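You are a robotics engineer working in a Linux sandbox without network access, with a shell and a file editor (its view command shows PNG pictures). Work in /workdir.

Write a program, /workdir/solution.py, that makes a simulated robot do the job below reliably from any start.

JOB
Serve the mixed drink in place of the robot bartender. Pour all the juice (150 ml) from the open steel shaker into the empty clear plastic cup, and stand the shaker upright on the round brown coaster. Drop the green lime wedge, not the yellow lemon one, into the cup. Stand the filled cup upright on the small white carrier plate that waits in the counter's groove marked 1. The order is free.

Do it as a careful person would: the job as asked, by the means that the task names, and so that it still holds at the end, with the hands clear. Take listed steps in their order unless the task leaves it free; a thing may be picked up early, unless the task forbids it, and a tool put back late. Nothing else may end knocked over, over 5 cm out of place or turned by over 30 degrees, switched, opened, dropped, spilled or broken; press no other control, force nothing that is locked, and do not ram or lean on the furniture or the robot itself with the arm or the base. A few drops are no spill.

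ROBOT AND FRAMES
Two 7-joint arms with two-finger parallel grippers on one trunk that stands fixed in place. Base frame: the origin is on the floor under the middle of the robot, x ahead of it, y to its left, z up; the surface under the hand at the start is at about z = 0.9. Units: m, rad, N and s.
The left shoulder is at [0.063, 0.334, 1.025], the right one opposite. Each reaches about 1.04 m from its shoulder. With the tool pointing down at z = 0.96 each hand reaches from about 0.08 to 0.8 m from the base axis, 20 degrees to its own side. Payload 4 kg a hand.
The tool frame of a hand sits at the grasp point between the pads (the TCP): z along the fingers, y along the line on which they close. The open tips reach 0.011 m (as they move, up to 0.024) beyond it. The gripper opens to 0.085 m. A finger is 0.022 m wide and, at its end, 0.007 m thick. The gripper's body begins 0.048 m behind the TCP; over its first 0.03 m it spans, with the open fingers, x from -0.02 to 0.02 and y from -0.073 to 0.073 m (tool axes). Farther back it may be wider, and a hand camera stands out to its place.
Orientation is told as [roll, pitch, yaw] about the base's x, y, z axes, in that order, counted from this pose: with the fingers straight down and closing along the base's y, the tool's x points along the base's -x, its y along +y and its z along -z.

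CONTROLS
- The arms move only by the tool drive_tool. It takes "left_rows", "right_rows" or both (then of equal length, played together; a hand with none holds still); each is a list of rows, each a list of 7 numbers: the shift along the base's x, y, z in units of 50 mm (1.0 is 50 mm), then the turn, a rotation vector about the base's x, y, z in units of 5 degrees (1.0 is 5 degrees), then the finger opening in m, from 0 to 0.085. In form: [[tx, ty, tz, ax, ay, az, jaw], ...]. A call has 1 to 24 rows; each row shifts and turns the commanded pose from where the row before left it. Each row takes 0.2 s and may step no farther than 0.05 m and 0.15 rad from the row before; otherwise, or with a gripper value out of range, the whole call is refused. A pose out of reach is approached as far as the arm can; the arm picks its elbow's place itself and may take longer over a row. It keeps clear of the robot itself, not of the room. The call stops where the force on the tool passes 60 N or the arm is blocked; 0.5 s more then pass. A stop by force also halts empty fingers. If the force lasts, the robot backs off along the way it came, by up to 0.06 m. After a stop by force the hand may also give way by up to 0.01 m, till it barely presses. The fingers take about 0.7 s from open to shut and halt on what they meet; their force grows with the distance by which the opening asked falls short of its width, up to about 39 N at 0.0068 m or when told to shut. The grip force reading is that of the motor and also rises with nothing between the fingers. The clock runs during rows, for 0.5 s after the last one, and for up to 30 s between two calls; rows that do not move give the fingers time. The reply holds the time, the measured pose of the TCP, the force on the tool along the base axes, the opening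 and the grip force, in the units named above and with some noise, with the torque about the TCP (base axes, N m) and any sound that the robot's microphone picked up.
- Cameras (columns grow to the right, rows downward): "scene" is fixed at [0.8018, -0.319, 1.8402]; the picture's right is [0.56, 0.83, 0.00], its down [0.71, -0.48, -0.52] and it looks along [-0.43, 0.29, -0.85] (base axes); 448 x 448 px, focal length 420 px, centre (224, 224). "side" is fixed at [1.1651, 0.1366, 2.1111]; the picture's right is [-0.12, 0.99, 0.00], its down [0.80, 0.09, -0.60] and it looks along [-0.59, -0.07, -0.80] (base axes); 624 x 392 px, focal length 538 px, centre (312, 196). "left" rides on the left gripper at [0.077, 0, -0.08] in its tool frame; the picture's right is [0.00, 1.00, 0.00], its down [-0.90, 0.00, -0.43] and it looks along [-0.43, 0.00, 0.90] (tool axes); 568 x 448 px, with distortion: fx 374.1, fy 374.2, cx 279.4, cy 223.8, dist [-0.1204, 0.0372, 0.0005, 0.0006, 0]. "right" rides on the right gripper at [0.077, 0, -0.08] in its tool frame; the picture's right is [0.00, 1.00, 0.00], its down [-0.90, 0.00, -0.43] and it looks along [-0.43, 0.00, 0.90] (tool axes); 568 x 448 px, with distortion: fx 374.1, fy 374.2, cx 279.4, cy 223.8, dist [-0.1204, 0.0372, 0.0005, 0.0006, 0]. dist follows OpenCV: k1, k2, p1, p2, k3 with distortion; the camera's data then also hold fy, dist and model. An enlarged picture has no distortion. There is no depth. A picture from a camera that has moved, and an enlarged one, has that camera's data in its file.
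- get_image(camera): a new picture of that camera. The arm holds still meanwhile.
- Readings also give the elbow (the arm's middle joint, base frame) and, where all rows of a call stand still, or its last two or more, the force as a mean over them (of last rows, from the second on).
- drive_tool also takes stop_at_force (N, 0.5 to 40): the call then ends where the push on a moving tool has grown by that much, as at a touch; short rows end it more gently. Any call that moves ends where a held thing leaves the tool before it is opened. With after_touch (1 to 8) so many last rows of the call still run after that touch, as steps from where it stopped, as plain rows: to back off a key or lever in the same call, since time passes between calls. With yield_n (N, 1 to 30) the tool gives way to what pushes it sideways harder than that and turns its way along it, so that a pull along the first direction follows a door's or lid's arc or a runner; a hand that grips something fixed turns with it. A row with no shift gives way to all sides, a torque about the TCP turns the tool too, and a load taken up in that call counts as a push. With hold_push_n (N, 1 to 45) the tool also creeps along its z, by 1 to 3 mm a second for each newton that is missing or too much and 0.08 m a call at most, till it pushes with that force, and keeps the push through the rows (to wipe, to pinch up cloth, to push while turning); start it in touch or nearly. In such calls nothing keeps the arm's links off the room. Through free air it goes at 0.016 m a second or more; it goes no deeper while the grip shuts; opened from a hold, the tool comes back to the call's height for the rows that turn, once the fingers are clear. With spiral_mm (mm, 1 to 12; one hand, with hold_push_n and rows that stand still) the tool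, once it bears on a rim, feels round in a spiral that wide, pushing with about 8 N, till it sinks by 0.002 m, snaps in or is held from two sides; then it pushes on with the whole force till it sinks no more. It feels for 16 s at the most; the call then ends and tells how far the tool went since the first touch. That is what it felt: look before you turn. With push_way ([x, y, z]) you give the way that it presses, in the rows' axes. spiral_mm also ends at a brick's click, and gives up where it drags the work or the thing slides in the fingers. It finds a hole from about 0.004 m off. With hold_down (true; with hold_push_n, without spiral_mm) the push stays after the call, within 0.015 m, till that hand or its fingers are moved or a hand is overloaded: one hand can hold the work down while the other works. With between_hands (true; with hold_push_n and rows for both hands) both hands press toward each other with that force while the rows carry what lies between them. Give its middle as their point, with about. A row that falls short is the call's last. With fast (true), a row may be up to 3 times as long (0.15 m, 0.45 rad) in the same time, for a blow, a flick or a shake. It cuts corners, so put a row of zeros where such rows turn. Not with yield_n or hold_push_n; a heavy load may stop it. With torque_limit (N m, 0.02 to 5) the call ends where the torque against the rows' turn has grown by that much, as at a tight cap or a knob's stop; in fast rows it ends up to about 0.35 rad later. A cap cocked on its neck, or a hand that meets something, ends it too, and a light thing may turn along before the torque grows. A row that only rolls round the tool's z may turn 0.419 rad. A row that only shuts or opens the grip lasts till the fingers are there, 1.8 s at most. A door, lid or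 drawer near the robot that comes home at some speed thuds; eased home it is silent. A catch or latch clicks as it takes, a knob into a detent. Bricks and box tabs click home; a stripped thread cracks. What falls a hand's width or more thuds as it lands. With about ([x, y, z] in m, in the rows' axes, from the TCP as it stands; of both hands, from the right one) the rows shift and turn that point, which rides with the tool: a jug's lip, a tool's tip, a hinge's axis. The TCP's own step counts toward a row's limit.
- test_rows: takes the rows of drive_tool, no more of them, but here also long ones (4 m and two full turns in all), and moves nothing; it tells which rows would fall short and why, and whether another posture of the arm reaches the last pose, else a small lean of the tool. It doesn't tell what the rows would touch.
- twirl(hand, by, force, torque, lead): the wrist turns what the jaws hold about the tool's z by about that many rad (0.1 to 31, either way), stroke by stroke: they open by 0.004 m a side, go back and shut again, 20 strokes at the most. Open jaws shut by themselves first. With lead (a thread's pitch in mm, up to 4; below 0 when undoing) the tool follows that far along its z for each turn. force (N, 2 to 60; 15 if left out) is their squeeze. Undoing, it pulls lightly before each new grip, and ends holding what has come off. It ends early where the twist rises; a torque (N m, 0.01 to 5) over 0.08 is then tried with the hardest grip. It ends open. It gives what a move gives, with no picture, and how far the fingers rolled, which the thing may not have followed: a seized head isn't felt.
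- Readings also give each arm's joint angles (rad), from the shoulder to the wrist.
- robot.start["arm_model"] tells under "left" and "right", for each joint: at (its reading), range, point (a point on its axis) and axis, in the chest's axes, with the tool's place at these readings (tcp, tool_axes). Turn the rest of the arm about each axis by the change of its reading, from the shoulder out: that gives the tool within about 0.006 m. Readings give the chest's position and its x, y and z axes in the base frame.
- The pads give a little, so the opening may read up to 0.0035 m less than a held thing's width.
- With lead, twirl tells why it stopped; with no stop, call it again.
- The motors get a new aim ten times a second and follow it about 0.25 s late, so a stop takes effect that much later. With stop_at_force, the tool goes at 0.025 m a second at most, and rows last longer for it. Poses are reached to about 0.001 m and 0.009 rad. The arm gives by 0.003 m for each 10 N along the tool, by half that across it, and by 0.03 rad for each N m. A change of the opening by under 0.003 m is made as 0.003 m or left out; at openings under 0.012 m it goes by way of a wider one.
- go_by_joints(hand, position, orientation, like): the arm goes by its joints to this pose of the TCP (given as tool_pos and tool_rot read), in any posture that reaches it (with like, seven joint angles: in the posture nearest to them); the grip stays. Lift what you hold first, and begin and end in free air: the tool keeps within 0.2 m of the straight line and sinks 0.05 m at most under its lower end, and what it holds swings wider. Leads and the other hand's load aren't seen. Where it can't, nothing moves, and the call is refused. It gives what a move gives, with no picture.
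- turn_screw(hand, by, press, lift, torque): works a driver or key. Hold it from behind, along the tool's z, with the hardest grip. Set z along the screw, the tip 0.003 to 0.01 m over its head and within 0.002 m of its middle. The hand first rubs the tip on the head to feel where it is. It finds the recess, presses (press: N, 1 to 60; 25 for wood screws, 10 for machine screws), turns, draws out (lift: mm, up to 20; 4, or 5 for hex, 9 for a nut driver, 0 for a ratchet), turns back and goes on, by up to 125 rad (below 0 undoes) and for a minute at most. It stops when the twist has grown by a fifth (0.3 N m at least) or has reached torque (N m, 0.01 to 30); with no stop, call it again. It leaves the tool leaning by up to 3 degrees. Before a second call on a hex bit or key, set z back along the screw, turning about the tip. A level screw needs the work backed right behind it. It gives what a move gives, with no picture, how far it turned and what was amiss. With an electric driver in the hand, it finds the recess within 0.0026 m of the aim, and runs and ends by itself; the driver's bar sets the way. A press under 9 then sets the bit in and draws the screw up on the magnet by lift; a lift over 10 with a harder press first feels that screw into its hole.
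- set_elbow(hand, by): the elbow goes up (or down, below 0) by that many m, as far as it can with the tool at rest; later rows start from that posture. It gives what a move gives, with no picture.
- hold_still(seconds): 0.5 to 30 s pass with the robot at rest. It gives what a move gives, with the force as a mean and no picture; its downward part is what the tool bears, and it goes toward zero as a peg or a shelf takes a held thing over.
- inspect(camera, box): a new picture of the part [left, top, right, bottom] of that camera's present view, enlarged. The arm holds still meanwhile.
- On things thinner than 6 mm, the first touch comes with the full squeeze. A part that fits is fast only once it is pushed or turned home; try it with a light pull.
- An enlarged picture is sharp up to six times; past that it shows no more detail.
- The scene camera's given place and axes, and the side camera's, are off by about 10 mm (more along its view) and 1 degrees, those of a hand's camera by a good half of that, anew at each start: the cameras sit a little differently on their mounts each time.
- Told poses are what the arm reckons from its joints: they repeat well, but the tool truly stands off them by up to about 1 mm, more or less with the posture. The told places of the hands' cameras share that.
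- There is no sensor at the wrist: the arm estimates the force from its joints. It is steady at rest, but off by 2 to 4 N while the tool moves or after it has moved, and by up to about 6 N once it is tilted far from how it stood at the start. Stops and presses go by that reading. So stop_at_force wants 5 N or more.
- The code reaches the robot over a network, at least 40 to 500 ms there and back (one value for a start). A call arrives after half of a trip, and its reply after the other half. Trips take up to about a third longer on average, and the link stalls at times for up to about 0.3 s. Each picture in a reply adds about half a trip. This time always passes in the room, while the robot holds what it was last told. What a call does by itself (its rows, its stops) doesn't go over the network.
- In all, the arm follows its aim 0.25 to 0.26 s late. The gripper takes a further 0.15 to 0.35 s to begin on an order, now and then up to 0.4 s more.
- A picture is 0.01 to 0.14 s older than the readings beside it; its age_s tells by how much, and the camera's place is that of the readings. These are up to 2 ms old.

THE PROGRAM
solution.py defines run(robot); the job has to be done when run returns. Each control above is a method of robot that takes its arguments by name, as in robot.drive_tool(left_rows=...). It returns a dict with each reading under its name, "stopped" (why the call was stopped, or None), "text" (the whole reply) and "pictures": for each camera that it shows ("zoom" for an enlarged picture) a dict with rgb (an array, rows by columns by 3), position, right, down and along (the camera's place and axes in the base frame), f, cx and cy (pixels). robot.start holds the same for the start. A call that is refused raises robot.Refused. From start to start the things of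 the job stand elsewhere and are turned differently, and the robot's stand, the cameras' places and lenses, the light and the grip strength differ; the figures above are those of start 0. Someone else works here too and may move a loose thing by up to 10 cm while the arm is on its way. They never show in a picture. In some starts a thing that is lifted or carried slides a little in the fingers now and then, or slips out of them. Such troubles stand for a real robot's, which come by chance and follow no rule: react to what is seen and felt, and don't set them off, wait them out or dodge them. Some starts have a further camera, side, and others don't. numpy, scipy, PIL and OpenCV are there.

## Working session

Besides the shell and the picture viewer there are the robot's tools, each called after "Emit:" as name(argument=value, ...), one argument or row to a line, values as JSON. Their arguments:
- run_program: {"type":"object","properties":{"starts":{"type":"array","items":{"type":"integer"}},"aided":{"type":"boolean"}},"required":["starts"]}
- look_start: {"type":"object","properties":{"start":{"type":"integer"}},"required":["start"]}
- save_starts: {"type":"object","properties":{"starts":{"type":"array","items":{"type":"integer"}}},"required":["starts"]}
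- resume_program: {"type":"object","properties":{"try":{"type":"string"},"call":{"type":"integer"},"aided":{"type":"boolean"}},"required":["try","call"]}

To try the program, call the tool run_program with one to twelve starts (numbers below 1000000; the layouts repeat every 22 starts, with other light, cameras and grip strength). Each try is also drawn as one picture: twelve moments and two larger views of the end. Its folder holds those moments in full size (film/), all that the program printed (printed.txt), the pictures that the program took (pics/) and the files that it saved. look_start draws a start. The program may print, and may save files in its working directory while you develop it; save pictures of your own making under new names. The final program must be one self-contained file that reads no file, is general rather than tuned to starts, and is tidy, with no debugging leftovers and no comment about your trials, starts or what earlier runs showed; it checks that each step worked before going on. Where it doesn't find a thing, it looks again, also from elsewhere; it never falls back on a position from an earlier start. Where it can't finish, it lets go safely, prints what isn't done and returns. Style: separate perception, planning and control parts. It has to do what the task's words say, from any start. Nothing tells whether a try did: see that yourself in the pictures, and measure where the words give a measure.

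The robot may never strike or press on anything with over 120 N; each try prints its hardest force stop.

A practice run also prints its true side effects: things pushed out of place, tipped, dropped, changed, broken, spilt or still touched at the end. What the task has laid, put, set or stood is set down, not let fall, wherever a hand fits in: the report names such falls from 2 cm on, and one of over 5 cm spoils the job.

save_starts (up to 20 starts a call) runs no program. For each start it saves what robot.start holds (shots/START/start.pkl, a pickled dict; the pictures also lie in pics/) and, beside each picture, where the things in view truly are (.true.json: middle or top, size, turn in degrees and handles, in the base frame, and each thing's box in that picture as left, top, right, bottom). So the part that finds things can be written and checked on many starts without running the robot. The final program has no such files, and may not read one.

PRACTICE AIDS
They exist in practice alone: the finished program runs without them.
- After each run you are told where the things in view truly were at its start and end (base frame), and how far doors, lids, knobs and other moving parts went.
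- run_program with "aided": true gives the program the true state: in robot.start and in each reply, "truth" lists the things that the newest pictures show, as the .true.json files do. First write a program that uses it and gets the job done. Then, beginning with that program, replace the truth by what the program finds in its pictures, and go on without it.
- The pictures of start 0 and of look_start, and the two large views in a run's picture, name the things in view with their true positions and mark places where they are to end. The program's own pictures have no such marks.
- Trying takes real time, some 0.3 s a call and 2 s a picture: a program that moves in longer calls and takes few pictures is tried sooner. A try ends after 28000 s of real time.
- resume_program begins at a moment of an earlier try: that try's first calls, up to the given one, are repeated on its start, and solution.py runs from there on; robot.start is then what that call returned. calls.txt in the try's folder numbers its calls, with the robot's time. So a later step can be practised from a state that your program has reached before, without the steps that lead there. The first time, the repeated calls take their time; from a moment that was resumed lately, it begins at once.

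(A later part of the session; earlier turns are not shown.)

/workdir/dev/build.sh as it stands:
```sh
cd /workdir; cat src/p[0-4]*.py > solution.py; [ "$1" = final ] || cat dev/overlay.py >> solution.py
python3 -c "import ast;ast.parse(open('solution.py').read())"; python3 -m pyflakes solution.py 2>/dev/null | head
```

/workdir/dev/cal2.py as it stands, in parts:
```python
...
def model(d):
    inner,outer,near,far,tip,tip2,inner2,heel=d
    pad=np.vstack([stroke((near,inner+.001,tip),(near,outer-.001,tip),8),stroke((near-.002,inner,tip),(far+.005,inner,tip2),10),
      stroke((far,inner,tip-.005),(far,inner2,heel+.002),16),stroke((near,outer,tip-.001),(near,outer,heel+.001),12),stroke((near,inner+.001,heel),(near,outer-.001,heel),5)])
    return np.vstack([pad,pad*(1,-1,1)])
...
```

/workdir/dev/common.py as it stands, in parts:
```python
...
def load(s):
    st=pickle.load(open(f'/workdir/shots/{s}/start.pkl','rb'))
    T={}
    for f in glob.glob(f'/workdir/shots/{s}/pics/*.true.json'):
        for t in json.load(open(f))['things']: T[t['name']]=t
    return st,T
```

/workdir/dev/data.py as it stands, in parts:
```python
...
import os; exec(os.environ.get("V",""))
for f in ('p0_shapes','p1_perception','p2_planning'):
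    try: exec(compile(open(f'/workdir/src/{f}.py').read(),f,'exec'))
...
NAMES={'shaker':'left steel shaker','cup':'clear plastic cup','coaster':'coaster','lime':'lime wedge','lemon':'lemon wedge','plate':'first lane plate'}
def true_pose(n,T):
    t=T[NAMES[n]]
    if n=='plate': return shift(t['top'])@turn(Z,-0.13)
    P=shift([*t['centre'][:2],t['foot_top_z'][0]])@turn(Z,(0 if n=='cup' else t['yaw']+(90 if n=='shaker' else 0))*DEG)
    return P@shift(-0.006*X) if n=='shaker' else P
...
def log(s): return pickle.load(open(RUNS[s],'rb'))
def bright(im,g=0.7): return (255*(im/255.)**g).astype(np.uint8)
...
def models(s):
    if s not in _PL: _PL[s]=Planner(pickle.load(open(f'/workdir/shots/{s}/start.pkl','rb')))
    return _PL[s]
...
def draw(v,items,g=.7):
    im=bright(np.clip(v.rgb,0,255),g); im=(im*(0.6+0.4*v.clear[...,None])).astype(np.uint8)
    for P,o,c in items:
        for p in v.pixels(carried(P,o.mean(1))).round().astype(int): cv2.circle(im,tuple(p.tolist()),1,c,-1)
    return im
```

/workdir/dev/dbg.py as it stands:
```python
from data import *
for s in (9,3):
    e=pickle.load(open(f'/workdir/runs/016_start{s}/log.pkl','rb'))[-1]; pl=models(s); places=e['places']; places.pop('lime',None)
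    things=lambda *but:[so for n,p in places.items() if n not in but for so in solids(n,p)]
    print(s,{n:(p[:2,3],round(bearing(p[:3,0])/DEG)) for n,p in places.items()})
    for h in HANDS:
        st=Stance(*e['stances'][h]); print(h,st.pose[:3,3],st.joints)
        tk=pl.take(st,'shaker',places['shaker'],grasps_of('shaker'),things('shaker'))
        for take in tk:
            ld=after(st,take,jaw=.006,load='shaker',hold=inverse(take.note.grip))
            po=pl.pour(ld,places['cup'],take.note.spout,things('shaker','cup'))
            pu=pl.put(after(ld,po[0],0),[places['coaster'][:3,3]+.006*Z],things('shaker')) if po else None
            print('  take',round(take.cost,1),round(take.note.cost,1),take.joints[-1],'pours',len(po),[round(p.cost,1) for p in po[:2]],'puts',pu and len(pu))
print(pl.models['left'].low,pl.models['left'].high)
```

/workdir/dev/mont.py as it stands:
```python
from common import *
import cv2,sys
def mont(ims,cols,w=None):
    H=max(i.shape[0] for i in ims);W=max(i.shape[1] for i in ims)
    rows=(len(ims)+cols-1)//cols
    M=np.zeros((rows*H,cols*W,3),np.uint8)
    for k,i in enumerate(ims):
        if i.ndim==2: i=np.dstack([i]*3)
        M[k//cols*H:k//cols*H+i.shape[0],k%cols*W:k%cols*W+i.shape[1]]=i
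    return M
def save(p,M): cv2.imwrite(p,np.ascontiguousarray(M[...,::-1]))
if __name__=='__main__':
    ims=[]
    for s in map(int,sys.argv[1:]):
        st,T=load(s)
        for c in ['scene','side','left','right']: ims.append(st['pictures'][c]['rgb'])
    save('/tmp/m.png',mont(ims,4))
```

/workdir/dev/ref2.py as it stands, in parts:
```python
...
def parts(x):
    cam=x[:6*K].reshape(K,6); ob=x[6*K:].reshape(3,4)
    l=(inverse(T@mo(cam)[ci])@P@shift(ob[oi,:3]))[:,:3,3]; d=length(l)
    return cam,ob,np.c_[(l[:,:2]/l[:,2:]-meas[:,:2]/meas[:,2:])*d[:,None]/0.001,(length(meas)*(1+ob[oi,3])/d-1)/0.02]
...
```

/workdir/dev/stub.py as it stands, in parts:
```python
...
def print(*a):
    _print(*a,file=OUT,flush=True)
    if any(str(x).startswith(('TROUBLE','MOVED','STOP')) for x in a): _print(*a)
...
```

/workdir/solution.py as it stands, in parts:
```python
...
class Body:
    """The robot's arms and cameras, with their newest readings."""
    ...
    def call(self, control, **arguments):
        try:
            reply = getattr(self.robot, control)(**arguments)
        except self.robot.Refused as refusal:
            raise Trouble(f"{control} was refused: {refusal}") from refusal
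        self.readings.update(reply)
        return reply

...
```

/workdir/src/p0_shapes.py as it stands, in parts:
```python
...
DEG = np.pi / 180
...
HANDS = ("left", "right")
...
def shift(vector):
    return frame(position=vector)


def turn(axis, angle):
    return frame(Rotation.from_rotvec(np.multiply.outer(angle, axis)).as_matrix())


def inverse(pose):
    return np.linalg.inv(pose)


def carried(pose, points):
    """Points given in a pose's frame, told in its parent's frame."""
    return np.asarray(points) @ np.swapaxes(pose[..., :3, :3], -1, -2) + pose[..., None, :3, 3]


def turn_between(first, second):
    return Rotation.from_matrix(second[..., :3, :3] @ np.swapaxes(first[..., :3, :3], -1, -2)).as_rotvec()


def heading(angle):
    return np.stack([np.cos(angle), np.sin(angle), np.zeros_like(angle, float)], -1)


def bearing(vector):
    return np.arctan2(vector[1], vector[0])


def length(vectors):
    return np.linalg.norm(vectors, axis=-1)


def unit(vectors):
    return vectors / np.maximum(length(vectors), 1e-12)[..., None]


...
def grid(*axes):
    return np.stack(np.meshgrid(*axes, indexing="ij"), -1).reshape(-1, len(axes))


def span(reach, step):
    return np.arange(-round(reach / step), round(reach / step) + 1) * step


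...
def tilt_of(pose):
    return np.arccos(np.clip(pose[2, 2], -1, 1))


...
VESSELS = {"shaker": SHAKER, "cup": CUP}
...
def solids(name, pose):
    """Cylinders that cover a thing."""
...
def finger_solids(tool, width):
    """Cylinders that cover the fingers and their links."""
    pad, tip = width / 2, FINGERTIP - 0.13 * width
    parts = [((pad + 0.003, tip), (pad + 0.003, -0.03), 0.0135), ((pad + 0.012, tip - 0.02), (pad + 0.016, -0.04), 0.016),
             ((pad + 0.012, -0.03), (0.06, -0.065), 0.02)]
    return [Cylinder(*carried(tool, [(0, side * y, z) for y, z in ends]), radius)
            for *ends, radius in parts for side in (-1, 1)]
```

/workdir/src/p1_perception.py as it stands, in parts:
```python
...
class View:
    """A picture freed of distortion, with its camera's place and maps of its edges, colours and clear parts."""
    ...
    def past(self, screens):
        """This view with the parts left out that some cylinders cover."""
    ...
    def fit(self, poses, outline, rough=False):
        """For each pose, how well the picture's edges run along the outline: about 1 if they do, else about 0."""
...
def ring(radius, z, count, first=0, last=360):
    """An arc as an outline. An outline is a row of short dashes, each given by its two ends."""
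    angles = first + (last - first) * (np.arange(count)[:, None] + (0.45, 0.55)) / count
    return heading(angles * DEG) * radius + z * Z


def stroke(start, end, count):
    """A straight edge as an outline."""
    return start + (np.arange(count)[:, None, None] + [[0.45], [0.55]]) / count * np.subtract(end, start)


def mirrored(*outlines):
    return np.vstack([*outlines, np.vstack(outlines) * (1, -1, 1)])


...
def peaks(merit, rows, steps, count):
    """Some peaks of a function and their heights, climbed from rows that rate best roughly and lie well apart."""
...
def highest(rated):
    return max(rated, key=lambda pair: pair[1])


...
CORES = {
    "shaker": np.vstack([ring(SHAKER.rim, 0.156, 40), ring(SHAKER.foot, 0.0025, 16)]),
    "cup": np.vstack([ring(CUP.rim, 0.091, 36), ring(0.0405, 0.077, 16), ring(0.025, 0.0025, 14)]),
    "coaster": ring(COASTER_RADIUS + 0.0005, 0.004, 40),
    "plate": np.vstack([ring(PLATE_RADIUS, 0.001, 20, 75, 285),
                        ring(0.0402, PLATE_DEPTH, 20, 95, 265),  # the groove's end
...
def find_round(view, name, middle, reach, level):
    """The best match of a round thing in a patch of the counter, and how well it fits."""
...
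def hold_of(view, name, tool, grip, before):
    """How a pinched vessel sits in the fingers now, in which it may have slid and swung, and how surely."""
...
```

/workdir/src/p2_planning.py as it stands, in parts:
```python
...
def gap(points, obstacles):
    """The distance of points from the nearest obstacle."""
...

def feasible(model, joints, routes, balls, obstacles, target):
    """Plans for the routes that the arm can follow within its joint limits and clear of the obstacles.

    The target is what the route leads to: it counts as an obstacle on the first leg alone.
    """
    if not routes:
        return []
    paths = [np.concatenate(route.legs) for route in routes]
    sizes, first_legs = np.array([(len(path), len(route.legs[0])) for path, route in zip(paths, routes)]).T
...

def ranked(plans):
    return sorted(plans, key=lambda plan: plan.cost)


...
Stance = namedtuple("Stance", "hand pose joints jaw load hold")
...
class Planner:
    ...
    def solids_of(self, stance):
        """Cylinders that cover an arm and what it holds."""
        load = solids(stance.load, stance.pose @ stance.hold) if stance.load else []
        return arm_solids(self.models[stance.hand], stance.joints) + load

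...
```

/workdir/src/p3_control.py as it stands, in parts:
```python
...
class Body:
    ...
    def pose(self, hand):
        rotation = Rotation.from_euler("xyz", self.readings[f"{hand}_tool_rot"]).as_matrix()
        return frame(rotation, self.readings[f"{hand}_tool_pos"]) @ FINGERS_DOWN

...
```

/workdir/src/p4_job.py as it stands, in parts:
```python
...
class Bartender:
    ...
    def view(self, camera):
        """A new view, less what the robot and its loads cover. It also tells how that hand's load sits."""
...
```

```bash
cd /workdir/dev; cat > why.py <<'E'
import inspect,collections
WHY=collections.Counter()
def instrument(g):
    src=open('/workdir/src/p2_planning.py').read()
    a=src.index('def feasible'); b=src.index('def ranked')
    f=src[a:b].replace("        tight =","""        for k,m,j in zip(going,miss,jump):
            if not alive[k]:
                i=list(going).index(k)
                WHY['first' if index<first_legs[k] else 'later','miss' if m>=.002 else 'jump' if j>=.6 else 'joint%d'%np.argmin(np.minimum(reached-model.low,model.high-reached)[i]) if slack[k]<=least_slack else 'room%s'%('arm' if np.argmin((np.minimum.reduce([gap(centres, obstacles), over_counter, from_target]) - radii)[i])>=len(balls) else 'hand')]+=1
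        tight =""")
    g['WHY']=WHY; exec(f,g)
E
sed -i 's/^for s in (9,3):/import data,why; why.instrument(vars(data))\nfor s in (9,3):/; s/^        for take in tk:/        print(dict(why.WHY),"elbow",pl.models[h].forward(st.joints[None])[1][0,3]); why.WHY.clear()\n        for take in tk:/; s/pu and len(pu))/pu and len(pu),dict(why.WHY)); why.WHY.clear()/' dbg.py; python3 dbg.py; grep -n "go_by_joints\|set_elbow" ../runs/*/calls.txt | head -5
```

```text
9 {'shaker': (array([0.353, 0.254]), 76), 'coaster': (array([0.29 , 0.493]), 0), 'plate': (array([ 0.457, -0.269]), -7), 'lemon': (array([0.597, 0.281]), -87), 'cup': (array([ 0.372, -0.012]), 0)}
left [0.394 0.    1.069] [-1.731 -0.658 -1.812  1.276 -0.635  1.662  2.409]
{('first', 'roomarm'): 10, ('first', 'joint5'): 20} elbow [0.089 0.069 1.354]
  take 0.2 0.0 [-1.801 -0.429 -1.544  1.614 -0.428  1.543  2.367] pours 0 [] puts None {('first', 'roomarm'): 135, ('first', 'joint6'): 81, ('first', 'joint5'): 298, ('later', 'roomarm'): 11, ('first', 'miss'): 15, ('first', 'roomhand'): 14, ('later', 'joint6'): 1}
  take 0.7 0.3 [-1.36  -0.47  -1.031  1.832 -0.399  1.566  1.919] pours 0 [] puts None {('first', 'joint5'): 369, ('first', 'roomarm'): 95, ('first', 'joint6'): 17, ('later', 'roomarm'): 14}
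  take 1.2 1.0 [-1.663 -0.446 -1.488  1.638 -0.352  1.466  2.283] pours 0 [] puts None {('first', 'roomarm'): 146, ('first', 'joint5'): 264, ('first', 'joint6'): 85, ('later', 'roomarm'): 12, ('first', 'miss'): 8, ('first', 'joint3'): 3, ('first', 'roomhand'): 7}
right [ 0.3  -0.66  1.24] [ 0.117 -0.161  0.925  1.412  0.115  1.388  2.054]
{('first', 'joint5'): 5, ('first', 'joint6'): 8, ('later', 'joint5'): 2} elbow [-0.001 -0.345  1.441]
  take 2.0 1.3 [ 0.996  0.802 -0.529  0.605  0.343  1.676 -2.836] pours 5 [np.float64(0.2), np.float64(0.4)] puts [] {('first', 'joint5'): 80, ('first', 'miss'): 4, ('first', 'joint6'): 10, ('first', 'roomhand'): 3, ('later', 'joint5'): 2}
  take 3.0 2.4 [ 0.891  0.677 -0.538  0.879  0.248  1.404 -2.83 ] pours 7 [np.float64(0.2), np.float64(0.2)] puts [] {('first', 'joint6'): 6, ('first', 'miss'): 2, ('first', 'joint5'): 83, ('later', 'joint5'): 2}
  take 4.4 3.9 [ 0.755  0.569 -0.589  1.145  0.155  1.099 -2.782] pours 8 [np.float64(0.3), np.float64(0.3)] puts [] {('first', 'joint6'): 1, ('first', 'joint5'): 91, ('later', 'joint5'): 2}
3 {'shaker': (array([0.535, 0.401]), -113), 'coaster': (array([0.695, 0.517]), 0), 'plate': (array([ 0.508, -0.265]), -7), 'lemon': (array([0.646, 0.317]), -90), 'cup': (array([0.533, 0.046]), 0)}
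left [0.521 0.068 1.069] [ 0.908  0.602  0.799  1.082 -0.419  1.606  0.826]
{('first', 'joint5'): 121, ('first', 'roomhand'): 24, ('first', 'joint6'): 20, ('first', 'miss'): 15} elbow [0.215 0.144 1.369]
right [ 0.3   -0.66   1.239] [ 0.119 -0.159  0.935  1.412  0.105  1.386  2.063]
{} elbow [-0.    -0.345  1.441]
[-3.054 -2.199 -3.054  0.035 -3.054 -2.042 -3.054] [3.054 2.199 3.054 2.531 3.054 2.042 3.054]
../runs/005_start2/calls.txt:29:29 80.9 s go_by_joints
```

```bash
cd /workdir; sh dev/build.sh final; cat >> solution.py <<'E'

def run(robot):
    b=Body(robot)
    def show(t): r=b.readings; print(t,r['time_s'],r['left_elbow'],r['left_joint angles'],r['left_tool_pos'],r['left_tool_rot'],r['stopped'] if 'stopped' in r else '')
    show('0')
    for by in (0.3,0.3,-0.03,0.3):
        try: r=b.call('set_elbow',hand='left',by=by); show(by); print(r['text'][:150].split('\n')[0])
        except Trouble as e: print(e)
E
```

```text
(no output)
```

Emit:
resume_program(
  try="016_start9",
  call=38,
)

```text
start 9: the program ran to its end; ended at 78 s after 4 calls; force stops 0; side effects: none; picture: runs/019_start9/film.png
truly, at the start (base frame, m): left steel shaker middle [0.354, 0.26, 0.982], turned -14.0 degrees; clear plastic cup middle [0.373, -0.012, 0.947], turned 45.0 degrees; coaster middle [0.29, 0.495, 0.903], turned -138.0 degrees; lime wedge middle [0.605, 0.036, 0.91], turned 104.0 degrees; first lane plate top [0.461, -0.27, 0.886], turned -90.0 degrees; left steel shaker lid middle [0.368, 0.315, 1.115], turned to 95.0 degrees (shut 0.0, open 105.0); left steel shaker clip middle [0.384, 0.187, 1.039], turned to 50.0 degrees (shut 0.0, open 50.0); lemon wedge middle [0.6, 0.28, 0.912], turned -90.0 degrees; first lane carrier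 middle [0.479, -0.272, 0.885], slid to 0.9 (shut 0.0, open 0.9)
truly, at the end (base frame, m): left steel shaker middle [0.354, 0.26, 0.982], turned -14.0 degrees; clear plastic cup middle [0.373, -0.013, 0.947], turned 44.0 degrees; coaster middle [0.29, 0.495, 0.903], turned -138.0 degrees; lime wedge middle [0.367, 0.001, 0.92], turned 25.0 degrees; first lane plate top [0.461, -0.27, 0.886], turned -90.0 degrees; left steel shaker clip middle [0.384, 0.187, 1.039], turned to 50.0 degrees (shut 0.0, open 50.0); left steel shaker lid middle [0.368, 0.315, 1.115], turned to 95.0 degrees (shut 0.0, open 105.0); first lane carrier middle [0.479, -0.272, 0.885], slid to 0.9 (shut 0.0, open 0.9); lemon wedge middle [0.6, 0.28, 0.912], turned -90.0 degrees
truly, parts that move: left steel shaker lid turns from 0 (shut) to 105 (open) degrees: 95 at the start, 95 to 95 on the way, 95 at the end; left steel shaker clip turns from 0 (shut) to 50 (open) degrees: 50 at the start, 50 to 50 on the way, 50 at the end; first lane carrier slides from 0 (shut) to 900 (open) mm: 900 at the start, 900 to 900 on the way, 900 at the end
0 68.1 [0.089, 0.069, 1.3541] [-1.73, -0.658, -1.812, 1.276, -0.635, 1.662, 2.409] [0.3942, -0.0001, 1.0696] [0.002, -0.001, 0.525] None
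0.3 70.8 [0.133, 0.1719, 1.408] [-2.105, -0.417, -2.649, 1.288, -0.19, 1.484, 2.051] [0.3942, -0.0001, 1.07] [0.003, -0.001, 0.525] None
time_s: 70.8
0.3 72.5 [0.1561, 0.2021, 1.414] [-2.33, -0.386, -3.012, 1.299, -0.045, 1.463, 1.93] [0.3942, 0.0001, 1.07] [0.003, -0.003, 0.525] None
time_s: 72.5
-0.03 75.1 [0.1061, 0.124, 1.3891] [-1.862, -0.511, -2.196, 1.279, -0.405, 1.548, 2.227] [0.3941, -0.0002, 1.0699] [0.003, -0.001, 0.525] None
time_s: 75.1
0.3 77.6 [0.1561, 0.202, 1.4139] [-2.327, -0.386, -3.007, 1.297, -0.047, 1.463, 1.932] [0.3942, -0.0, 1.07] [0.003, -0.001, 0.525] None
time_s: 77.6
```

```bash
cd /workdir; tail -22 runs/016_start6/out.txt | cut -c1-130; echo; grep -h "note plate" runs/016_start6/out.txt | cut -c1-100| head -4; for s in 0 1 2 4 5 6 7 8 14 18; do echo -n "$s: "; grep "held" runs/016_start$s/out.txt | awk '{printf "%s%s/%s ",substr($3,1,1),$5,$7}'; echo; done; for s in 0 1 2 4 5 7 8 14 18; do grep -h "note plate" runs/016_start$s/out.txt | tail -1; done; sed -n 1,400p runs/016_start5/out.txt | awk '$1>=115 && $1<=136' | cut -c1-110
```

```text
121 note cup [ 0.406 -0.158  0.9  ] 0 1.2 4 err [0.4 0.3] 0
126 held cup slide 0 swing -2 tilt 2 err [-1.  0.  0.] true tilt 0 0.0064
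126 travel right close_in/stand 36 [0.3, 0.3]
129 held cup slide 0 swing -1 tilt 1 err [-1.  0.  2.] true tilt 2 0.0064
129 note plate [ 0.51  -0.369  0.886] -7 1.2 4 err [-1.3  1.3] 0
131 held cup slide -1 swing -1 tilt 0 err [-1.  0.  3.] true tilt 2 0.0064
133 stop stopped in row 10 (right hand): the force on the tool changed by as mu
134 held cup slide 2 swing -6 tilt 5 err [ 3. -1.  0.] true tilt 2 0.0064
135 held cup slide 4 swing -2 tilt 1 err [-1.  1. -2.] true tilt 2 0.0064
137 stop stopped in row 12 (right hand): the force on the tool changed by as mu
138 held cup slide 0 swing 3 tilt 5 err [-6.  1.  1.] true tilt 2 0.0064
139 held cup slide 1 swing -3 tilt 1 err [-1.  2. -1.] true tilt 2 0.0064
141 stop stopped in row 11 (right hand): the force on the tool changed by as mu
142 held cup slide 0 swing 3 tilt 5 err [-5.  1.  1.] true tilt 3 0.0064
143 held cup slide 0 swing 3 tilt 5 err [-5.  1.  1.] true tilt 3 0.0064
145 stop stopped in row 10 (right hand): the force on the tool changed by as mu
146 held cup slide -1 swing -2 tilt 4 err [-1.  1.  3.] true tilt 4 0.0064
148 travel right back_off/set_down/stand 72 [0.0, 0.0]
150 travel right examine/stand 57 [0.0, 0.0]
153 note cup [ 0.507 -0.376  0.886] -60 1.3 2 err [-3.5  0.6] -60
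153 travel right rest 10 [0.1, 0.1]
155 real 626 cpu 29

20 note plate [ 0.504 -0.369  0.886] -7 2.8 1 err [-7.2  1.2] 0
20 note plate [ 0.504 -0.37   0.886] -7 3.3 2 err [-7.1  0.4] 0
20 note plate [ 0.504 -0.369  0.886] -7 2.8 3 err [-7.1  0.8] 0
23 note plate [ 0.504 -0.368  0.886] -7 2.3 4 err [-6.7  1.6] 0
0: s7/1 s1/0 s1/0 s1/0 s1/0 s-1/0 s-2/0 s-1/0 s3/1 s2/1 s2/1 c3/0 c3/0 c2/0 c3/0 
1: s4/1 s4/1 s2/1 s2/1 s3/2 s2/2 s3/1 s3/1 s3/2 s3/1 s3/1 c4/0 c6/0 c4/0 c5/0 
2: s3/0 s4/0 s6/0 s6/0 s6/0 s6/0 s6/1 s6/1 s3/3 s-1/1 s-1/1 c1/0 c0/0 c1/0 c1/0 
4: s1/0 s4/5 s5/6 s4/6 s5/6 s3/6 s4/6 s3/5 s2/5 s11/7 s12/6 s8/7 c1/0 c1/0 c1/0 c1/0 
5: srow/(right tarm/stopped: srow/(right tarm/stopped: s16/5 s21/7 s22/7 s21/7 s21/7 s21/7 s21/7 s22/7 s22/10 s33/12 s34/12 s33/12 s33/12 c1/0 c2/0 c0/0 c1/0 srow/(right tarm/stopped: 
6: s2/1 s-1/0 s0/0 s0/0 s0/1 s1/1 s0/1 s-2/1 s1/1 s1/0 s0/0 c0/-2 c0/-1 c-1/-1 c2/-6 c4/-2 c0/3 c1/-3 c0/3 c0/3 c-1/-2 
7: s0/0 s7/3 s8/3 s9/4 s8/3 s8/3 s8/3 s10/4 s10/4 s9/4 s8/4 c2/0 c4/-1 c4/-1 c2/0 
8: s27/1 srow/(left tarm/stopped: s4/0 s3/0 s5/1 s4/1 s6/1 s4/1 s6/1 s5/1 s6/1 s5/1 s8/3 s8/3 s6/1 c2/-1 c2/0 c1/-1 c1/-1 
14: s2/0 s11/6 s12/5 s11/5 s12/5 s11/5 s11/6 s12/6 s11/6 s12/5 s12/5 s12/5 c0/0 c-1/2 c2/1 c-2/2 
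18: srow/(right tarm/stopped: s3/0 s2/1 s2/6 s1/6 s0/5 s1/6 s0/5 s0/6 s8/6 s9/6 s8/6 s8/6 s8/6 s8/6 s8/6 s8/6 s11/8 c1/0 c2/0 c1/0 c1/0 
123 note plate [ 0.462 -0.321  0.886] -7 1.2 4 err [ 0.8 -0.6] 0
129 note plate [ 0.461 -0.27   0.886] -7 1.2 4 err [0. 0.] 0
130 note plate [ 0.512 -0.269  0.886] -8 1.2 4 err [1.2 0.9] -1
159 note plate [ 0.411 -0.32   0.886] -7 1.2 4 err [ 0.4 -0.8] 0
173 note plate [ 0.462 -0.27   0.886] -7 1.2 4 err [ 0.5 -0.3] 0
125 note plate [ 0.462 -0.32   0.886] -7 1.2 4 err [ 0.9 -0.3] 0
180 note plate [ 0.41  -0.32   0.886] -7 1.2 4 err [-0.6 -1.1] 0
133 note plate [ 0.511 -0.319  0.886] -8 1.1 4 err [-0.2  1.1] -1
159 note plate [ 0.462 -0.319  0.886] -7 1.1 4 err [0.7 0.9] 0
115 travel right rest/close_in/stand 3 [0.1, 0.9]
117 travel left close_in/stand 20 [0.2, 0.2]
121 held shaker slide 22 swing 10 tilt 2 err [ 1. -1.  2.] true tilt 3 0.0048
121 DOUBT coaster close_in/stand
121 travel left rest/survey/close_in/stand 8 [0.1, 0.1]
123 travel right survey/close_in/stand 35 [0.1, 0.1]
126 travel right survey/close_in/stand 45 [0.0, 0.0]
129 travel right rest/survey/close_in/stand 3 [0.1, 1.0]
133 note lime [ 0.437 -0.003  0.9  ] -70 5.6 1 err [-1.  -4.4] 179
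133 note coaster [0.598 0.389 0.9  ] 0 24.3 1 err [-4.2 -3.3] 0
133 note plate [ 0.462 -0.27   0.886] -7 2.8 4 err [ 1.1 -0.3] 0
133 note lime [ 0.437 -0.002  0.9  ] -71 5.1 2 err [-0.5 -3. ] 178
133 note lemon [0.595 0.036 0.9  ] 83 6.5 4 err [-4.9 -9.3] 173
133 note cup [ 0.401 -0.156  0.9  ] 0 2.0 4 err [ 0.5 -1.1] 0
133 note plate [ 0.462 -0.27   0.886] -7 2.5 4 err [ 1.4 -0.2] 0
133 note lime [ 0.437 -0.002  0.9  ] -70 5.6 3 err [-0.7 -3.5] 179
133 note cup [ 0.4   -0.156  0.9  ] 0 1.9 4 err [ 0.4 -0.9] 0
133 travel left close_in/stand 16 [0.1, 0.1]
136 held shaker slide 33 swing 12 tilt 5 err [ 1. -0. -1.] true tilt 7 0.0053
136 travel left close_in/stand 14 [0.0, 0.1]
```

```bash
cd /workdir/dev; cat >> data.py <<'E'
def rlog(run): return pickle.load(open(f'/workdir/runs/{run}/log.pkl','rb'))
def eview(e,own_load=True):
    h=e['camera']; m=e['mounting'][0]; v=View(e['picture'],(np.eye(4) if m is None else m) if h in HANDS else None); sc=[]
    for k,st in e['stances'].items():
        st=Stance(*st)
        sc+=finger_solids(st.pose,st.jaw)+(solids(st.load,st.pose@st.hold) if st.load and own_load else []) if k==h else models(0).solids_of(st)
    return v.past(sc)
E
python3 - <<'E'
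from data import *
ims=[]
for e in rlog('016_start5'):
    if e['n'] in(121,136): 
        v=eview(e); P=true_pose('coaster',e['truth']); ims.append(draw(v,[(P,CORES['coaster'],(0,255,0))])); print(find_round(v,'coaster',P[:2,3],np.full(2,.12),.9)[1])
for e in rlog('016_start6'):
    if e['n'] in(131,134,138,146): 
        v=eview(e,False); st=Stance(*e['stances']['right']); h,q=hold_of(v,'cup',st.pose,e['grips']['right'],st.hold); print(q,e['mounting'][1])
        ims.append(draw(v,[(st.pose@h,np.vstack([ring(.042,.091,48),ring(.0405,.077,30),ring(.028,.002,24)]),(0,255,0))]))
save('/tmp/m.png',mont(ims,3))
E
```

```text
0.673161448620109
0.3391049308349528
0.7875809851631419 1.464284323948873
0.6047547594257376 1.464284323948873
0.5807633613868988 1.464284323948873
0.6532241977704879 1.464284323948873
```

View /tmp/m.png

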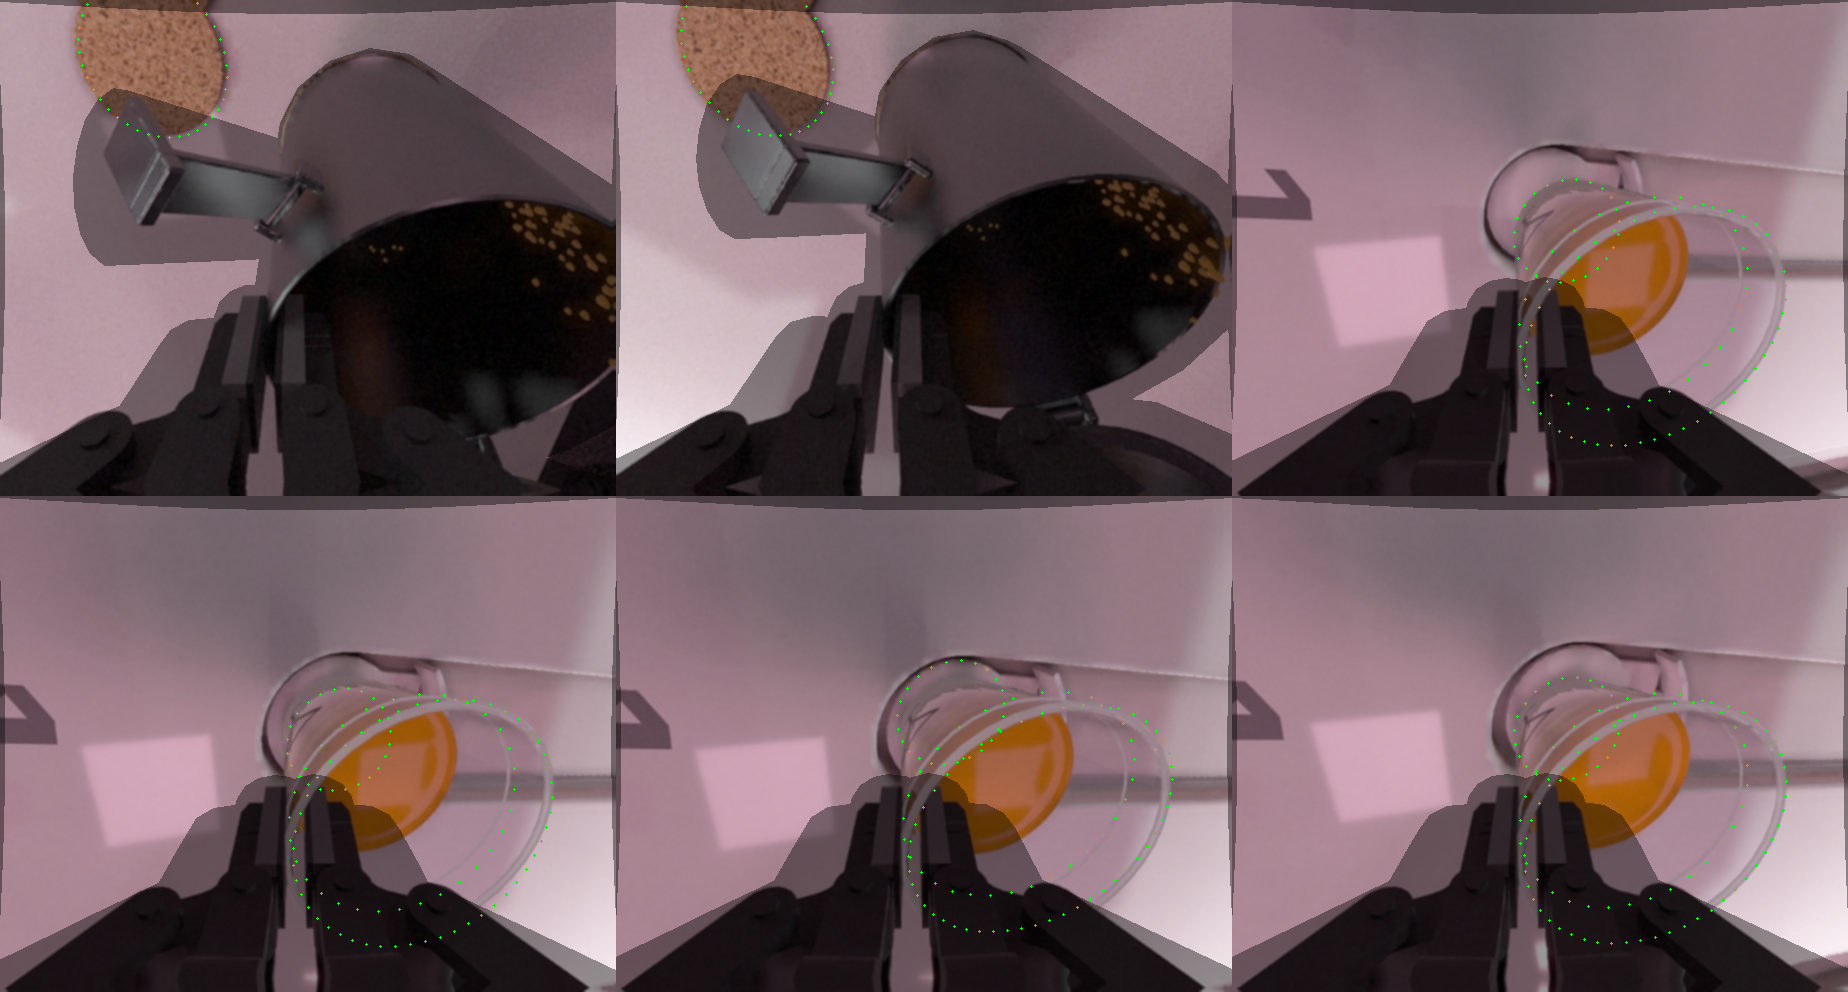

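```bash
cd /workdir/dev; cat > hold2.py <<'E'
from data import *
import data,os
def collect(pattern):
    out=[]
    for f in sorted(glob.glob(f'/workdir/runs/{pattern}/log.pkl')):
        run=f.split('/')[-2]
        for e in rlog(run):
            h=e['camera']
            if h in HANDS and e['stances'][h][4] in VESSELS and NAMES[e['stances'][h][4]] in e['fresh']: out.append((run,e))
    return out
def evaluate(E,name,fn,verbose=False):
    R=[];last=None
    for run,e in E:
        h=e['camera']; st=Stance(*e['stances'][h])
        if st.load!=name: continue
        g=e['grips'][h]
        if e['tag'].startswith('pick'): before=inverse(g); verbose and print('\n',run,end=' ')
        if 'view' not in e: e['view']=eview(e,False); e['view'].rgb=None
        H,q=fn(e['view'],name,st.pose,g,before); before=H
        t=e['truth'][NAMES[name]]; W=st.pose@H; c=carried(W,[{'shaker':(0.006,0,0.082),'cup':(0,0,0.0465)}[name]])[0]
        err=1000*(t['centre']-c)@st.pose[:3,:3]; R.append([*err,tilt_of(W)/DEG-t['tilt'],q]); d=H@g
        verbose and print(f"{d[2,3]*1e3:.0f}/{turn_between(np.eye(4),d)[1]/DEG:.0f}({err[0]:.0f},{err[1]:.0f},{err[2]:.0f};{q:.2f})",end=' ')
    R=np.array(R); print('\nmean',R.mean(0),'std',R.std(0),'max',np.abs(R).max(0),'minq',R[:,4].min())
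E
cat > t1.py <<'E'
from hold2 import *
E=[x for x in collect('01[56]_*') if x[1]['stances'][x[1]['camera']][4]=='cup']
evaluate(E,'cup',hold_of)
def band(radius,z,half,eye,count):
    r=ring(radius,z,count); side=unit(np.cross(r[:,1]-r[:,0],r[:,0]-eye))[:,None]
    return np.vstack([r+half*side,r-half*side])
def make(parts,foot,bonus=0):
  def fn(view,name,tool,grip,before):
    vessel, pads, eye = VESSELS[name], shift(0.006 * Z), carried(grip @ inverse(tool), [view.eye])[0]
    edge = np.arccos(min((vessel.foot + (vessel.rim - vessel.foot) * eye[2] / vessel.height) / length(eye[:2]), 1))
    flank = stroke(vessel.foot * heading(edge), vessel.rim * heading(edge) + vessel.height * Z, 14)[:10]
    body = mirrored(flank, ring(vessel.foot, 0.002, 12, 0, edge / DEG)) if foot else mirrored(flank)
    outline = np.vstack([*parts(eye), carried(turn(Z, bearing(eye)), body)])
    def holds(rows):
        return pads @ turn(Y, rows[..., 1]) @ turn(X, rows[..., 2]) @ shift(rows[..., :1] * Z) @ inverse(grip @ pads)
    def merit(rows, rough=False):
        doubt = 0.02 * (rows[:, 2] / (2 * DEG)) ** 2 + 4 * np.abs(holds(rows)[:, 2, 3] - before[2, 3])+bonus*np.abs(holds(rows)[:, 0, 3] - before[0, 3])
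        return view.fit(tool @ holds(rows), outline, rough) - doubt
    rows = grid(np.arange(-0.008, 0.03, 0.0015), span(14, 1) * DEG, span(4.5, 1.5) * DEG)
    best, quality = highest(peaks(merit, rows, [0.0006, 0.4 * DEG, 0.4 * DEG], 5))
    return holds(best), quality
  return fn
for half in (.001,.0013):
  for r in (.041,.042):
    print(half,r,end=''); evaluate(E,'cup',make(lambda eye:[band(r,.091,half,eye,48),ring(.0405,.078,30),ring(.0401,.0745,30)],0))
E
python3 t1.py
```

```text
mean [-0.12   0.065 -0.861  0.016  0.762] std [1.601 0.726 1.611 1.044 0.096] max [5.608 2.006 4.723 2.922 0.942] minq 0.5632450741667985
0.001 0.041
mean [ 0.626 -0.205 -1.02   0.89   0.549] std [1.358 1.801 1.79  1.501 0.07 ] max [4.034 3.192 4.607 4.393 0.733] minq 0.39643351044220027
0.001 0.042
mean [ 0.674  0.022 -1.319  0.698  0.582] std [1.361 1.666 1.825 1.317 0.072] max [4.014 3.43  7.168 3.703 0.73 ] minq 0.46141276102066187
0.0013 0.041
mean [ 0.927 -0.229 -1.171  1.277  0.562] std [1.56  1.901 1.767 1.601 0.077] max [4.202 3.637 5.125 5.087 0.756] minq 0.428949074777692
0.0013 0.042
mean [ 0.769 -0.043 -1.797  0.884  0.592] std [1.282 1.794 1.891 1.239 0.075] max [3.982 3.608 6.451 3.748 0.801] minq 0.4610560168224929
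```

```bash
cd /workdir/dev; cat > t2.py <<'E'
from hold2 import *
E=[x for x in collect('01[56]_*') if x[1]['stances'][x[1]['camera']][4]=='cup' and x[1]['tag'].startswith('pick')]
rs=np.arange(.02,.047,.00025); zs=np.arange(0,.098,.0005); M=np.zeros((len(zs),len(rs)))
for run,e in E:
    st=Stance(*e['stances'][e['camera']]); v=eview(e,False)
    for j,r in enumerate(rs): M[:,j]+=v.fit(st.pose@st.hold@shift(zs[:,None]*Z),ring(r,0,72))/len(E)
pk=(M==ndimage.maximum_filter(M,5))&(M>.15)
for i,j in np.argwhere(pk): print(round(zs[i],4),round(rs[j],5),round(M[i,j],2))
e=E[3][1]; im=bright(e['picture']['rgb'])[120:448,240:568]; e2=E[8][1]; im2=bright(e2['picture']['rgb'])[120:448,240:568]
save('/tmp/m.png',cv2.resize(np.hstack([bright(E[k][1]['picture']['rgb'])[100:] for k in (3,8)]),None,fx=1.5,fy=1.5))
E
python3 t2.py
```

```text
0.0 0.0205 0.17
0.0035 0.022 0.2
0.004 0.02875 0.46
0.009 0.02425 0.19
0.0125 0.0255 0.17
0.0185 0.02775 0.18
0.02 0.032 0.24
0.0225 0.029 0.19
0.0245 0.0295 0.19
0.026 0.037 0.16
0.03 0.03075 0.21
0.032 0.03375 0.29
0.0355 0.03175 0.22
0.036 0.03 0.21
0.0365 0.0345 0.29
0.042 0.0355 0.29
0.0435 0.02375 0.17
0.046 0.0445 0.23
0.0475 0.04275 0.23
0.0535 0.03625 0.65
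0.0565 0.03375 0.54
0.059 0.031 0.56
0.062 0.0275 0.42
0.0625 0.03725 0.2
0.0635 0.0205 0.19
0.064 0.025 0.46
0.0655 0.03425 0.33
0.0665 0.04275 0.2
0.067 0.0395 0.18
0.068 0.03575 0.33
0.0685 0.0315 0.2
0.0685 0.044 0.19
0.07 0.03675 0.34
0.0705 0.03275 0.2
0.071 0.0295 0.23
0.0725 0.03375 0.2
0.073 0.0455 0.37
0.074 0.04375 0.39
0.0745 0.03525 0.2
0.0765 0.0405 0.66
0.079 0.038 0.55
0.08 0.03625 0.52
0.083 0.03175 0.23
0.083 0.0405 0.22
0.0875 0.02525 0.17
0.0885 0.04675 0.43
0.0895 0.0445 0.57
0.0905 0.0225 0.16
0.091 0.04225 0.69
0.097 0.03325 0.21
0.0975 0.032 0.21
```

View /tmp/m.png

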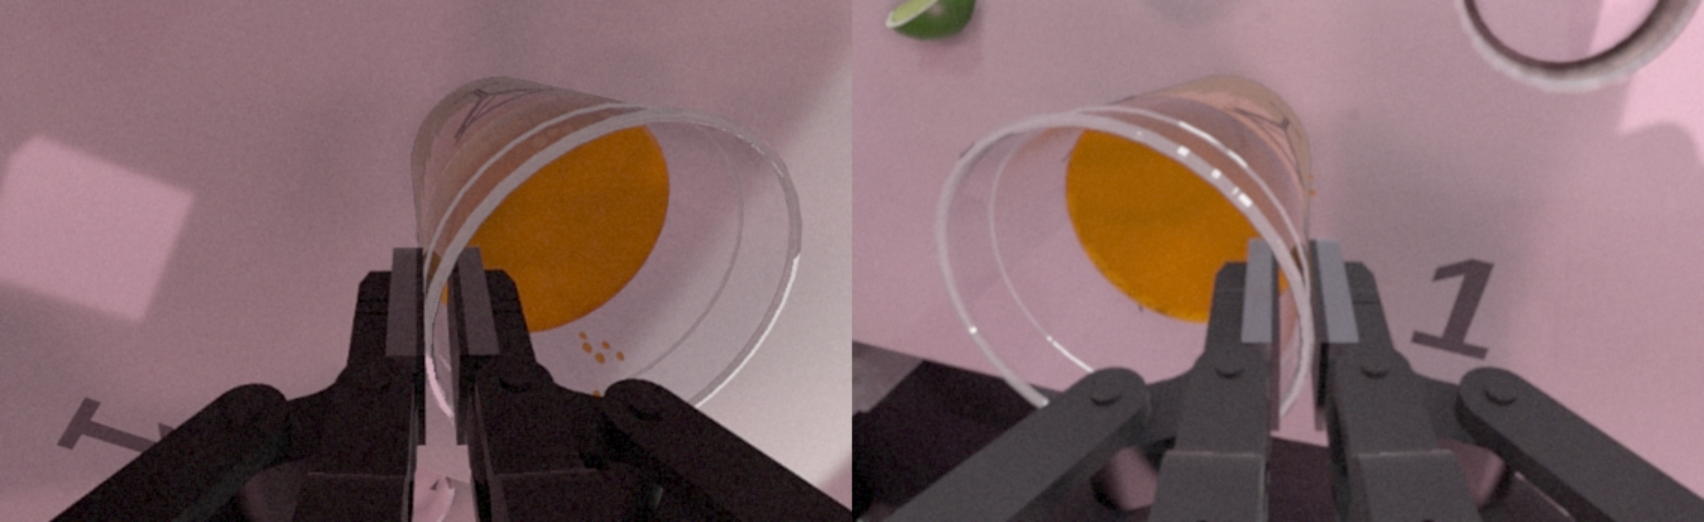

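```bash
cd /workdir/dev; cat > t3.py <<'E'
from hold2 import *
E=[x for x in collect('01[56]_*') if x[1]['stances'][x[1]['camera']][4]=='cup']
def make(k,cap,foot=.028,fz=.002,n=12,extra=False):
  def fn(view,name,tool,grip,before):
    vessel, pads, eye = VESSELS[name]._replace(foot=foot), shift(0.006 * Z), carried(grip @ inverse(tool), [view.eye])[0]
    edge = np.arccos(min((vessel.foot + (vessel.rim - vessel.foot) * eye[2] / vessel.height) / length(eye[:2]), 1))
    flank = stroke(vessel.foot * heading(edge), vessel.rim * heading(edge) + vessel.height * Z, 14)[:10]
    body = mirrored(flank, ring(vessel.foot, fz, n, 0, edge / DEG))
    outline = np.vstack([ring(.042,.091,48),ring(.0405,.0767,48 if extra else 30), carried(turn(Z, bearing(eye)), body)])
    def holds(rows):
        return pads @ turn(Y, rows[..., 1]) @ turn(X, rows[..., 2]) @ shift(rows[..., :1] * Z) @ inverse(grip @ pads)
    def merit(rows, rough=False):
        doubt = 0.02 * (rows[:, 2] / (2 * DEG)) ** 2 + np.minimum(k*length(holds(rows)[:, :3, 3] - before[:3, 3]),cap)
        return view.fit(tool @ holds(rows), outline, rough) - doubt
    rows = grid(np.arange(-0.008, 0.03, 0.0015), span(14, 1) * DEG, span(4.5, 1.5) * DEG)
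    best, quality = highest(peaks(merit, rows, [0.0006, 0.4 * DEG, 0.4 * DEG], 5))
    return highest([(holds(best), quality),(before,view.fit(tool@before[None],outline)[0])])
  return fn
for a in [(20,.12),(20,.12,.0285,.003,8,True),(40,.15,.0285,.003,8,True)]:
    print(a,end=''); evaluate(E,'cup',make(*a),a[0]==40)
E
python3 t3.py
```

```text
(20, 0.12)
mean [-0.041  0.057 -0.249 -0.366  0.746] std [0.982 0.653 1.688 0.844 0.092] max [1.738 1.922 2.985 1.929 0.909] minq 0.544292988949984
(20, 0.12, 0.0285, 0.003, 8, True)
mean [ 0.169  0.045 -0.674 -0.328  0.696] std [0.96  0.698 1.594 0.837 0.092] max [1.578 1.922 3.212 2.074 0.853] minq 0.501967789147183
(40, 0.15, 0.0285, 0.003, 8, True)
 015_start16 2/1(1,1,-1;0.72) 2/1(1,1,-2;0.71) 2/1(1,2,-2;0.67) 2/0(1,2,-1;0.73) 
 015_start17 3/0(-1,0,-2;0.78) 3/2(-1,-0,1;0.74) 3/2(-1,0,1;0.82) 3/2(-0,1,1;0.72) 
 016_start0 2/-0(1,-1,-2;0.70) 3/0(1,-0,-2;0.74) 2/-0(1,-1,-2;0.75) 2/-0(1,0,-3;0.61) 
 016_start1 4/0(1,-0,-3;0.69) 4/0(1,-1,-3;0.61) 4/-0(1,0,-3;0.74) 4/-0(1,-0,-3;0.54) 
 016_start14 -0/-0(-1,-0,-0;0.67) 2/1(-0,-1,-2;0.59) 2/1(-1,-0,-1;0.66) 2/1(-0,-0,-1;0.65) 
 016_start18 -0/0(0,-0,1;0.75) -0/0(0,-1,1;0.68) -0/0(-0,-1,1;0.57) -1/0(-0,-1,1;0.59) 
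 016_start2 0/-0(-1,-0,0;0.84) -0/-0(-1,-0,0;0.65) 1/-0(-1,-0,0;0.73) 1/-0(-1,-1,-0;0.76) 
 016_start4 1/0(0,0,-2;0.80) 1/0(1,1,-2;0.83) 1/0(0,1,-2;0.75) 1/-0(1,1,-2;0.76) 
 016_start5 -0/0(1,0,-1;0.67) 0/0(1,-0,-1;0.64) 0/0(1,1,-2;0.65) 0/0(0,1,-1;0.68) 
 016_start6 1/-2(-1,0,0;0.61) 0/-1(-1,0,2;0.75) -0/-2(-1,0,2;0.60) -0/-2(-1,0,1;0.53) -0/-2(-1,0,2;0.54) -1/-2(-1,1,2;0.47) -1/-2(-1,1,2;0.52) -1/-2(-1,1,2;0.53) -1/-2(-1,1,2;0.52) -1/-2(-1,0,3;0.59) 
 016_start7 2/-0(1,-2,0;0.77) 4/-0(1,-1,-1;0.67) 4/-1(1,-1,-1;0.76) 3/-1(1,-1,-1;0.65) 
 016_start8 2/-1(1,0,-3;0.70) 2/-1(1,0,-2;0.76) 2/-1(1,0,-1;0.71) 2/-1(1,0,-2;0.66) 
mean [ 0.142  0.04  -0.596 -0.383  0.676] std [0.933 0.698 1.6   0.836 0.087] max [1.491 1.922 3.212 1.988 0.841] minq 0.47119433219379614
```

```bash
cd /workdir; cat > dev/ed.py <<'E'
def sub(f,a,b):
    f='/workdir/src/'+{0:'p0_shapes',1:'p1_perception',2:'p2_planning',3:'p3_control',4:'p4_job'}[f]+'.py' if isinstance(f,int) else f
    s=open(f).read(); assert s.count(a)==1,(f,a,s.count(a)); open(f,'w').write(s.replace(a,b))
E
cd dev; python3 - <<'E'
from hold2 import *
E=collect('01[56]_*')
evaluate(E,'shaker',hold_of)
from ed import sub
sub(1,"""        doubt = 0.02 * (rows[:, 2] / (2 * DEG)) ** 2 + 4 * np.abs(holds(rows)[:, 2, 3] - before[2, 3])
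""","""        moved = length(holds(rows)[:, :3, 3] - before[:3, 3])
        doubt = 0.02 * (rows[:, 2] / (2 * DEG)) ** 2 + np.minimum(20 * moved, 0.12)
""")
import data; exec(open('/workdir/src/p1_perception.py').read(),vars(data))
evaluate(E,'shaker',data.hold_of); evaluate(E,'cup',data.hold_of)
E
python3 - <<'E'
import pickle,json
s=pickle.load(open('/workdir/shots/0/start.pkl','rb')); print(s.keys()); print(s['arm_model']['left']['axis'],s['arm_model']['right']['axis'])
import glob; print(glob.glob('/workdir/shots/0/pics/*true*'))
E
sed -n 26,31p ../runs/005_start2/calls.txt; grep -n -B2 -A4 "go_by_joints" ../runs/005_start2/solution.py | cut -c1-200
```

```text
mean [0.839 0.062 0.116 0.019 0.633] std [0.768 0.773 2.739 0.834 0.101] max [2.78  2.731 6.998 2.548 0.836] minq 0.2526999604064483

mean [ 0.879  0.063  0.214 -0.062  0.599] std [0.653 0.728 2.568 0.848 0.107] max [2.729 2.057 6.378 2.61  0.812] minq 0.15908979064982198

mean [ 0.035  0.054 -0.697 -0.366  0.741] std [0.976 0.645 1.658 0.848 0.087] max [1.655 1.845 3.134 1.929 0.898] minq 0.538567415874154
dict_keys(['stopped', 'text', 'time_s', 'left_tool_pos', 'left_tool_rot', 'left_force', 'left_moment', 'left_width', 'left_gripper_force', 'left_joint angles', 'left_elbow', 'right_tool_pos', 'right_tool_rot', 'right_force', 'right_moment', 'right_width', 'right_gripper_force', 'right_joint angles', 'right_elbow', 'chest position', 'chest axes', 'pictures', 'arm_model'])
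[[0.0, 0.0, -1.0], [0.5502, 0.8351, 0.0], [0.0083, -0.0055, 1.0], [0.486, 0.8739, 0.0007], [0.8544, -0.4753, 0.2099], [0.4861, 0.8739, 0.0002], [0.0, 0.0002, -1.0]] [[0.0, 0.0, 1.0], [-0.5709, 0.821, 0.0], [-0.1249, -0.0869, -0.9884], [-0.5907, 0.8069, 0.0037], [-0.7866, -0.5748, -0.2254], [-0.5899, 0.8075, -0.0004], [-0.0004, 0.0002, 1.0]]
['/workdir/shots/0/pics/000_side.true.json', '/workdir/shots/0/pics/000_scene.true.json', '/workdir/shots/0/pics/000_right.true.json', '/workdir/shots/0/pics/000_left.true.json']
26 53.7 s get_image
27 59.0 s drive_tool
28 60.4 s drive_tool
29 80.9 s go_by_joints
83-    mv('left',[0.5,0.3,1.26],rz(3.14)@DOWN)
84-    mv('left',[0.5,0.0,1.26],rz(2)@DOWN)
85:    o=robot.go_by_joints(hand='left',position=[0.4,0.4,1.26],orientation=[0,0,-1.5],like=[0,0.2,0,1.2,0,1.8,-2.2]); print(o['text'])
86-    pickle.dump((robot.start['arm_model'],log),open('log.pkl','wb'))
```

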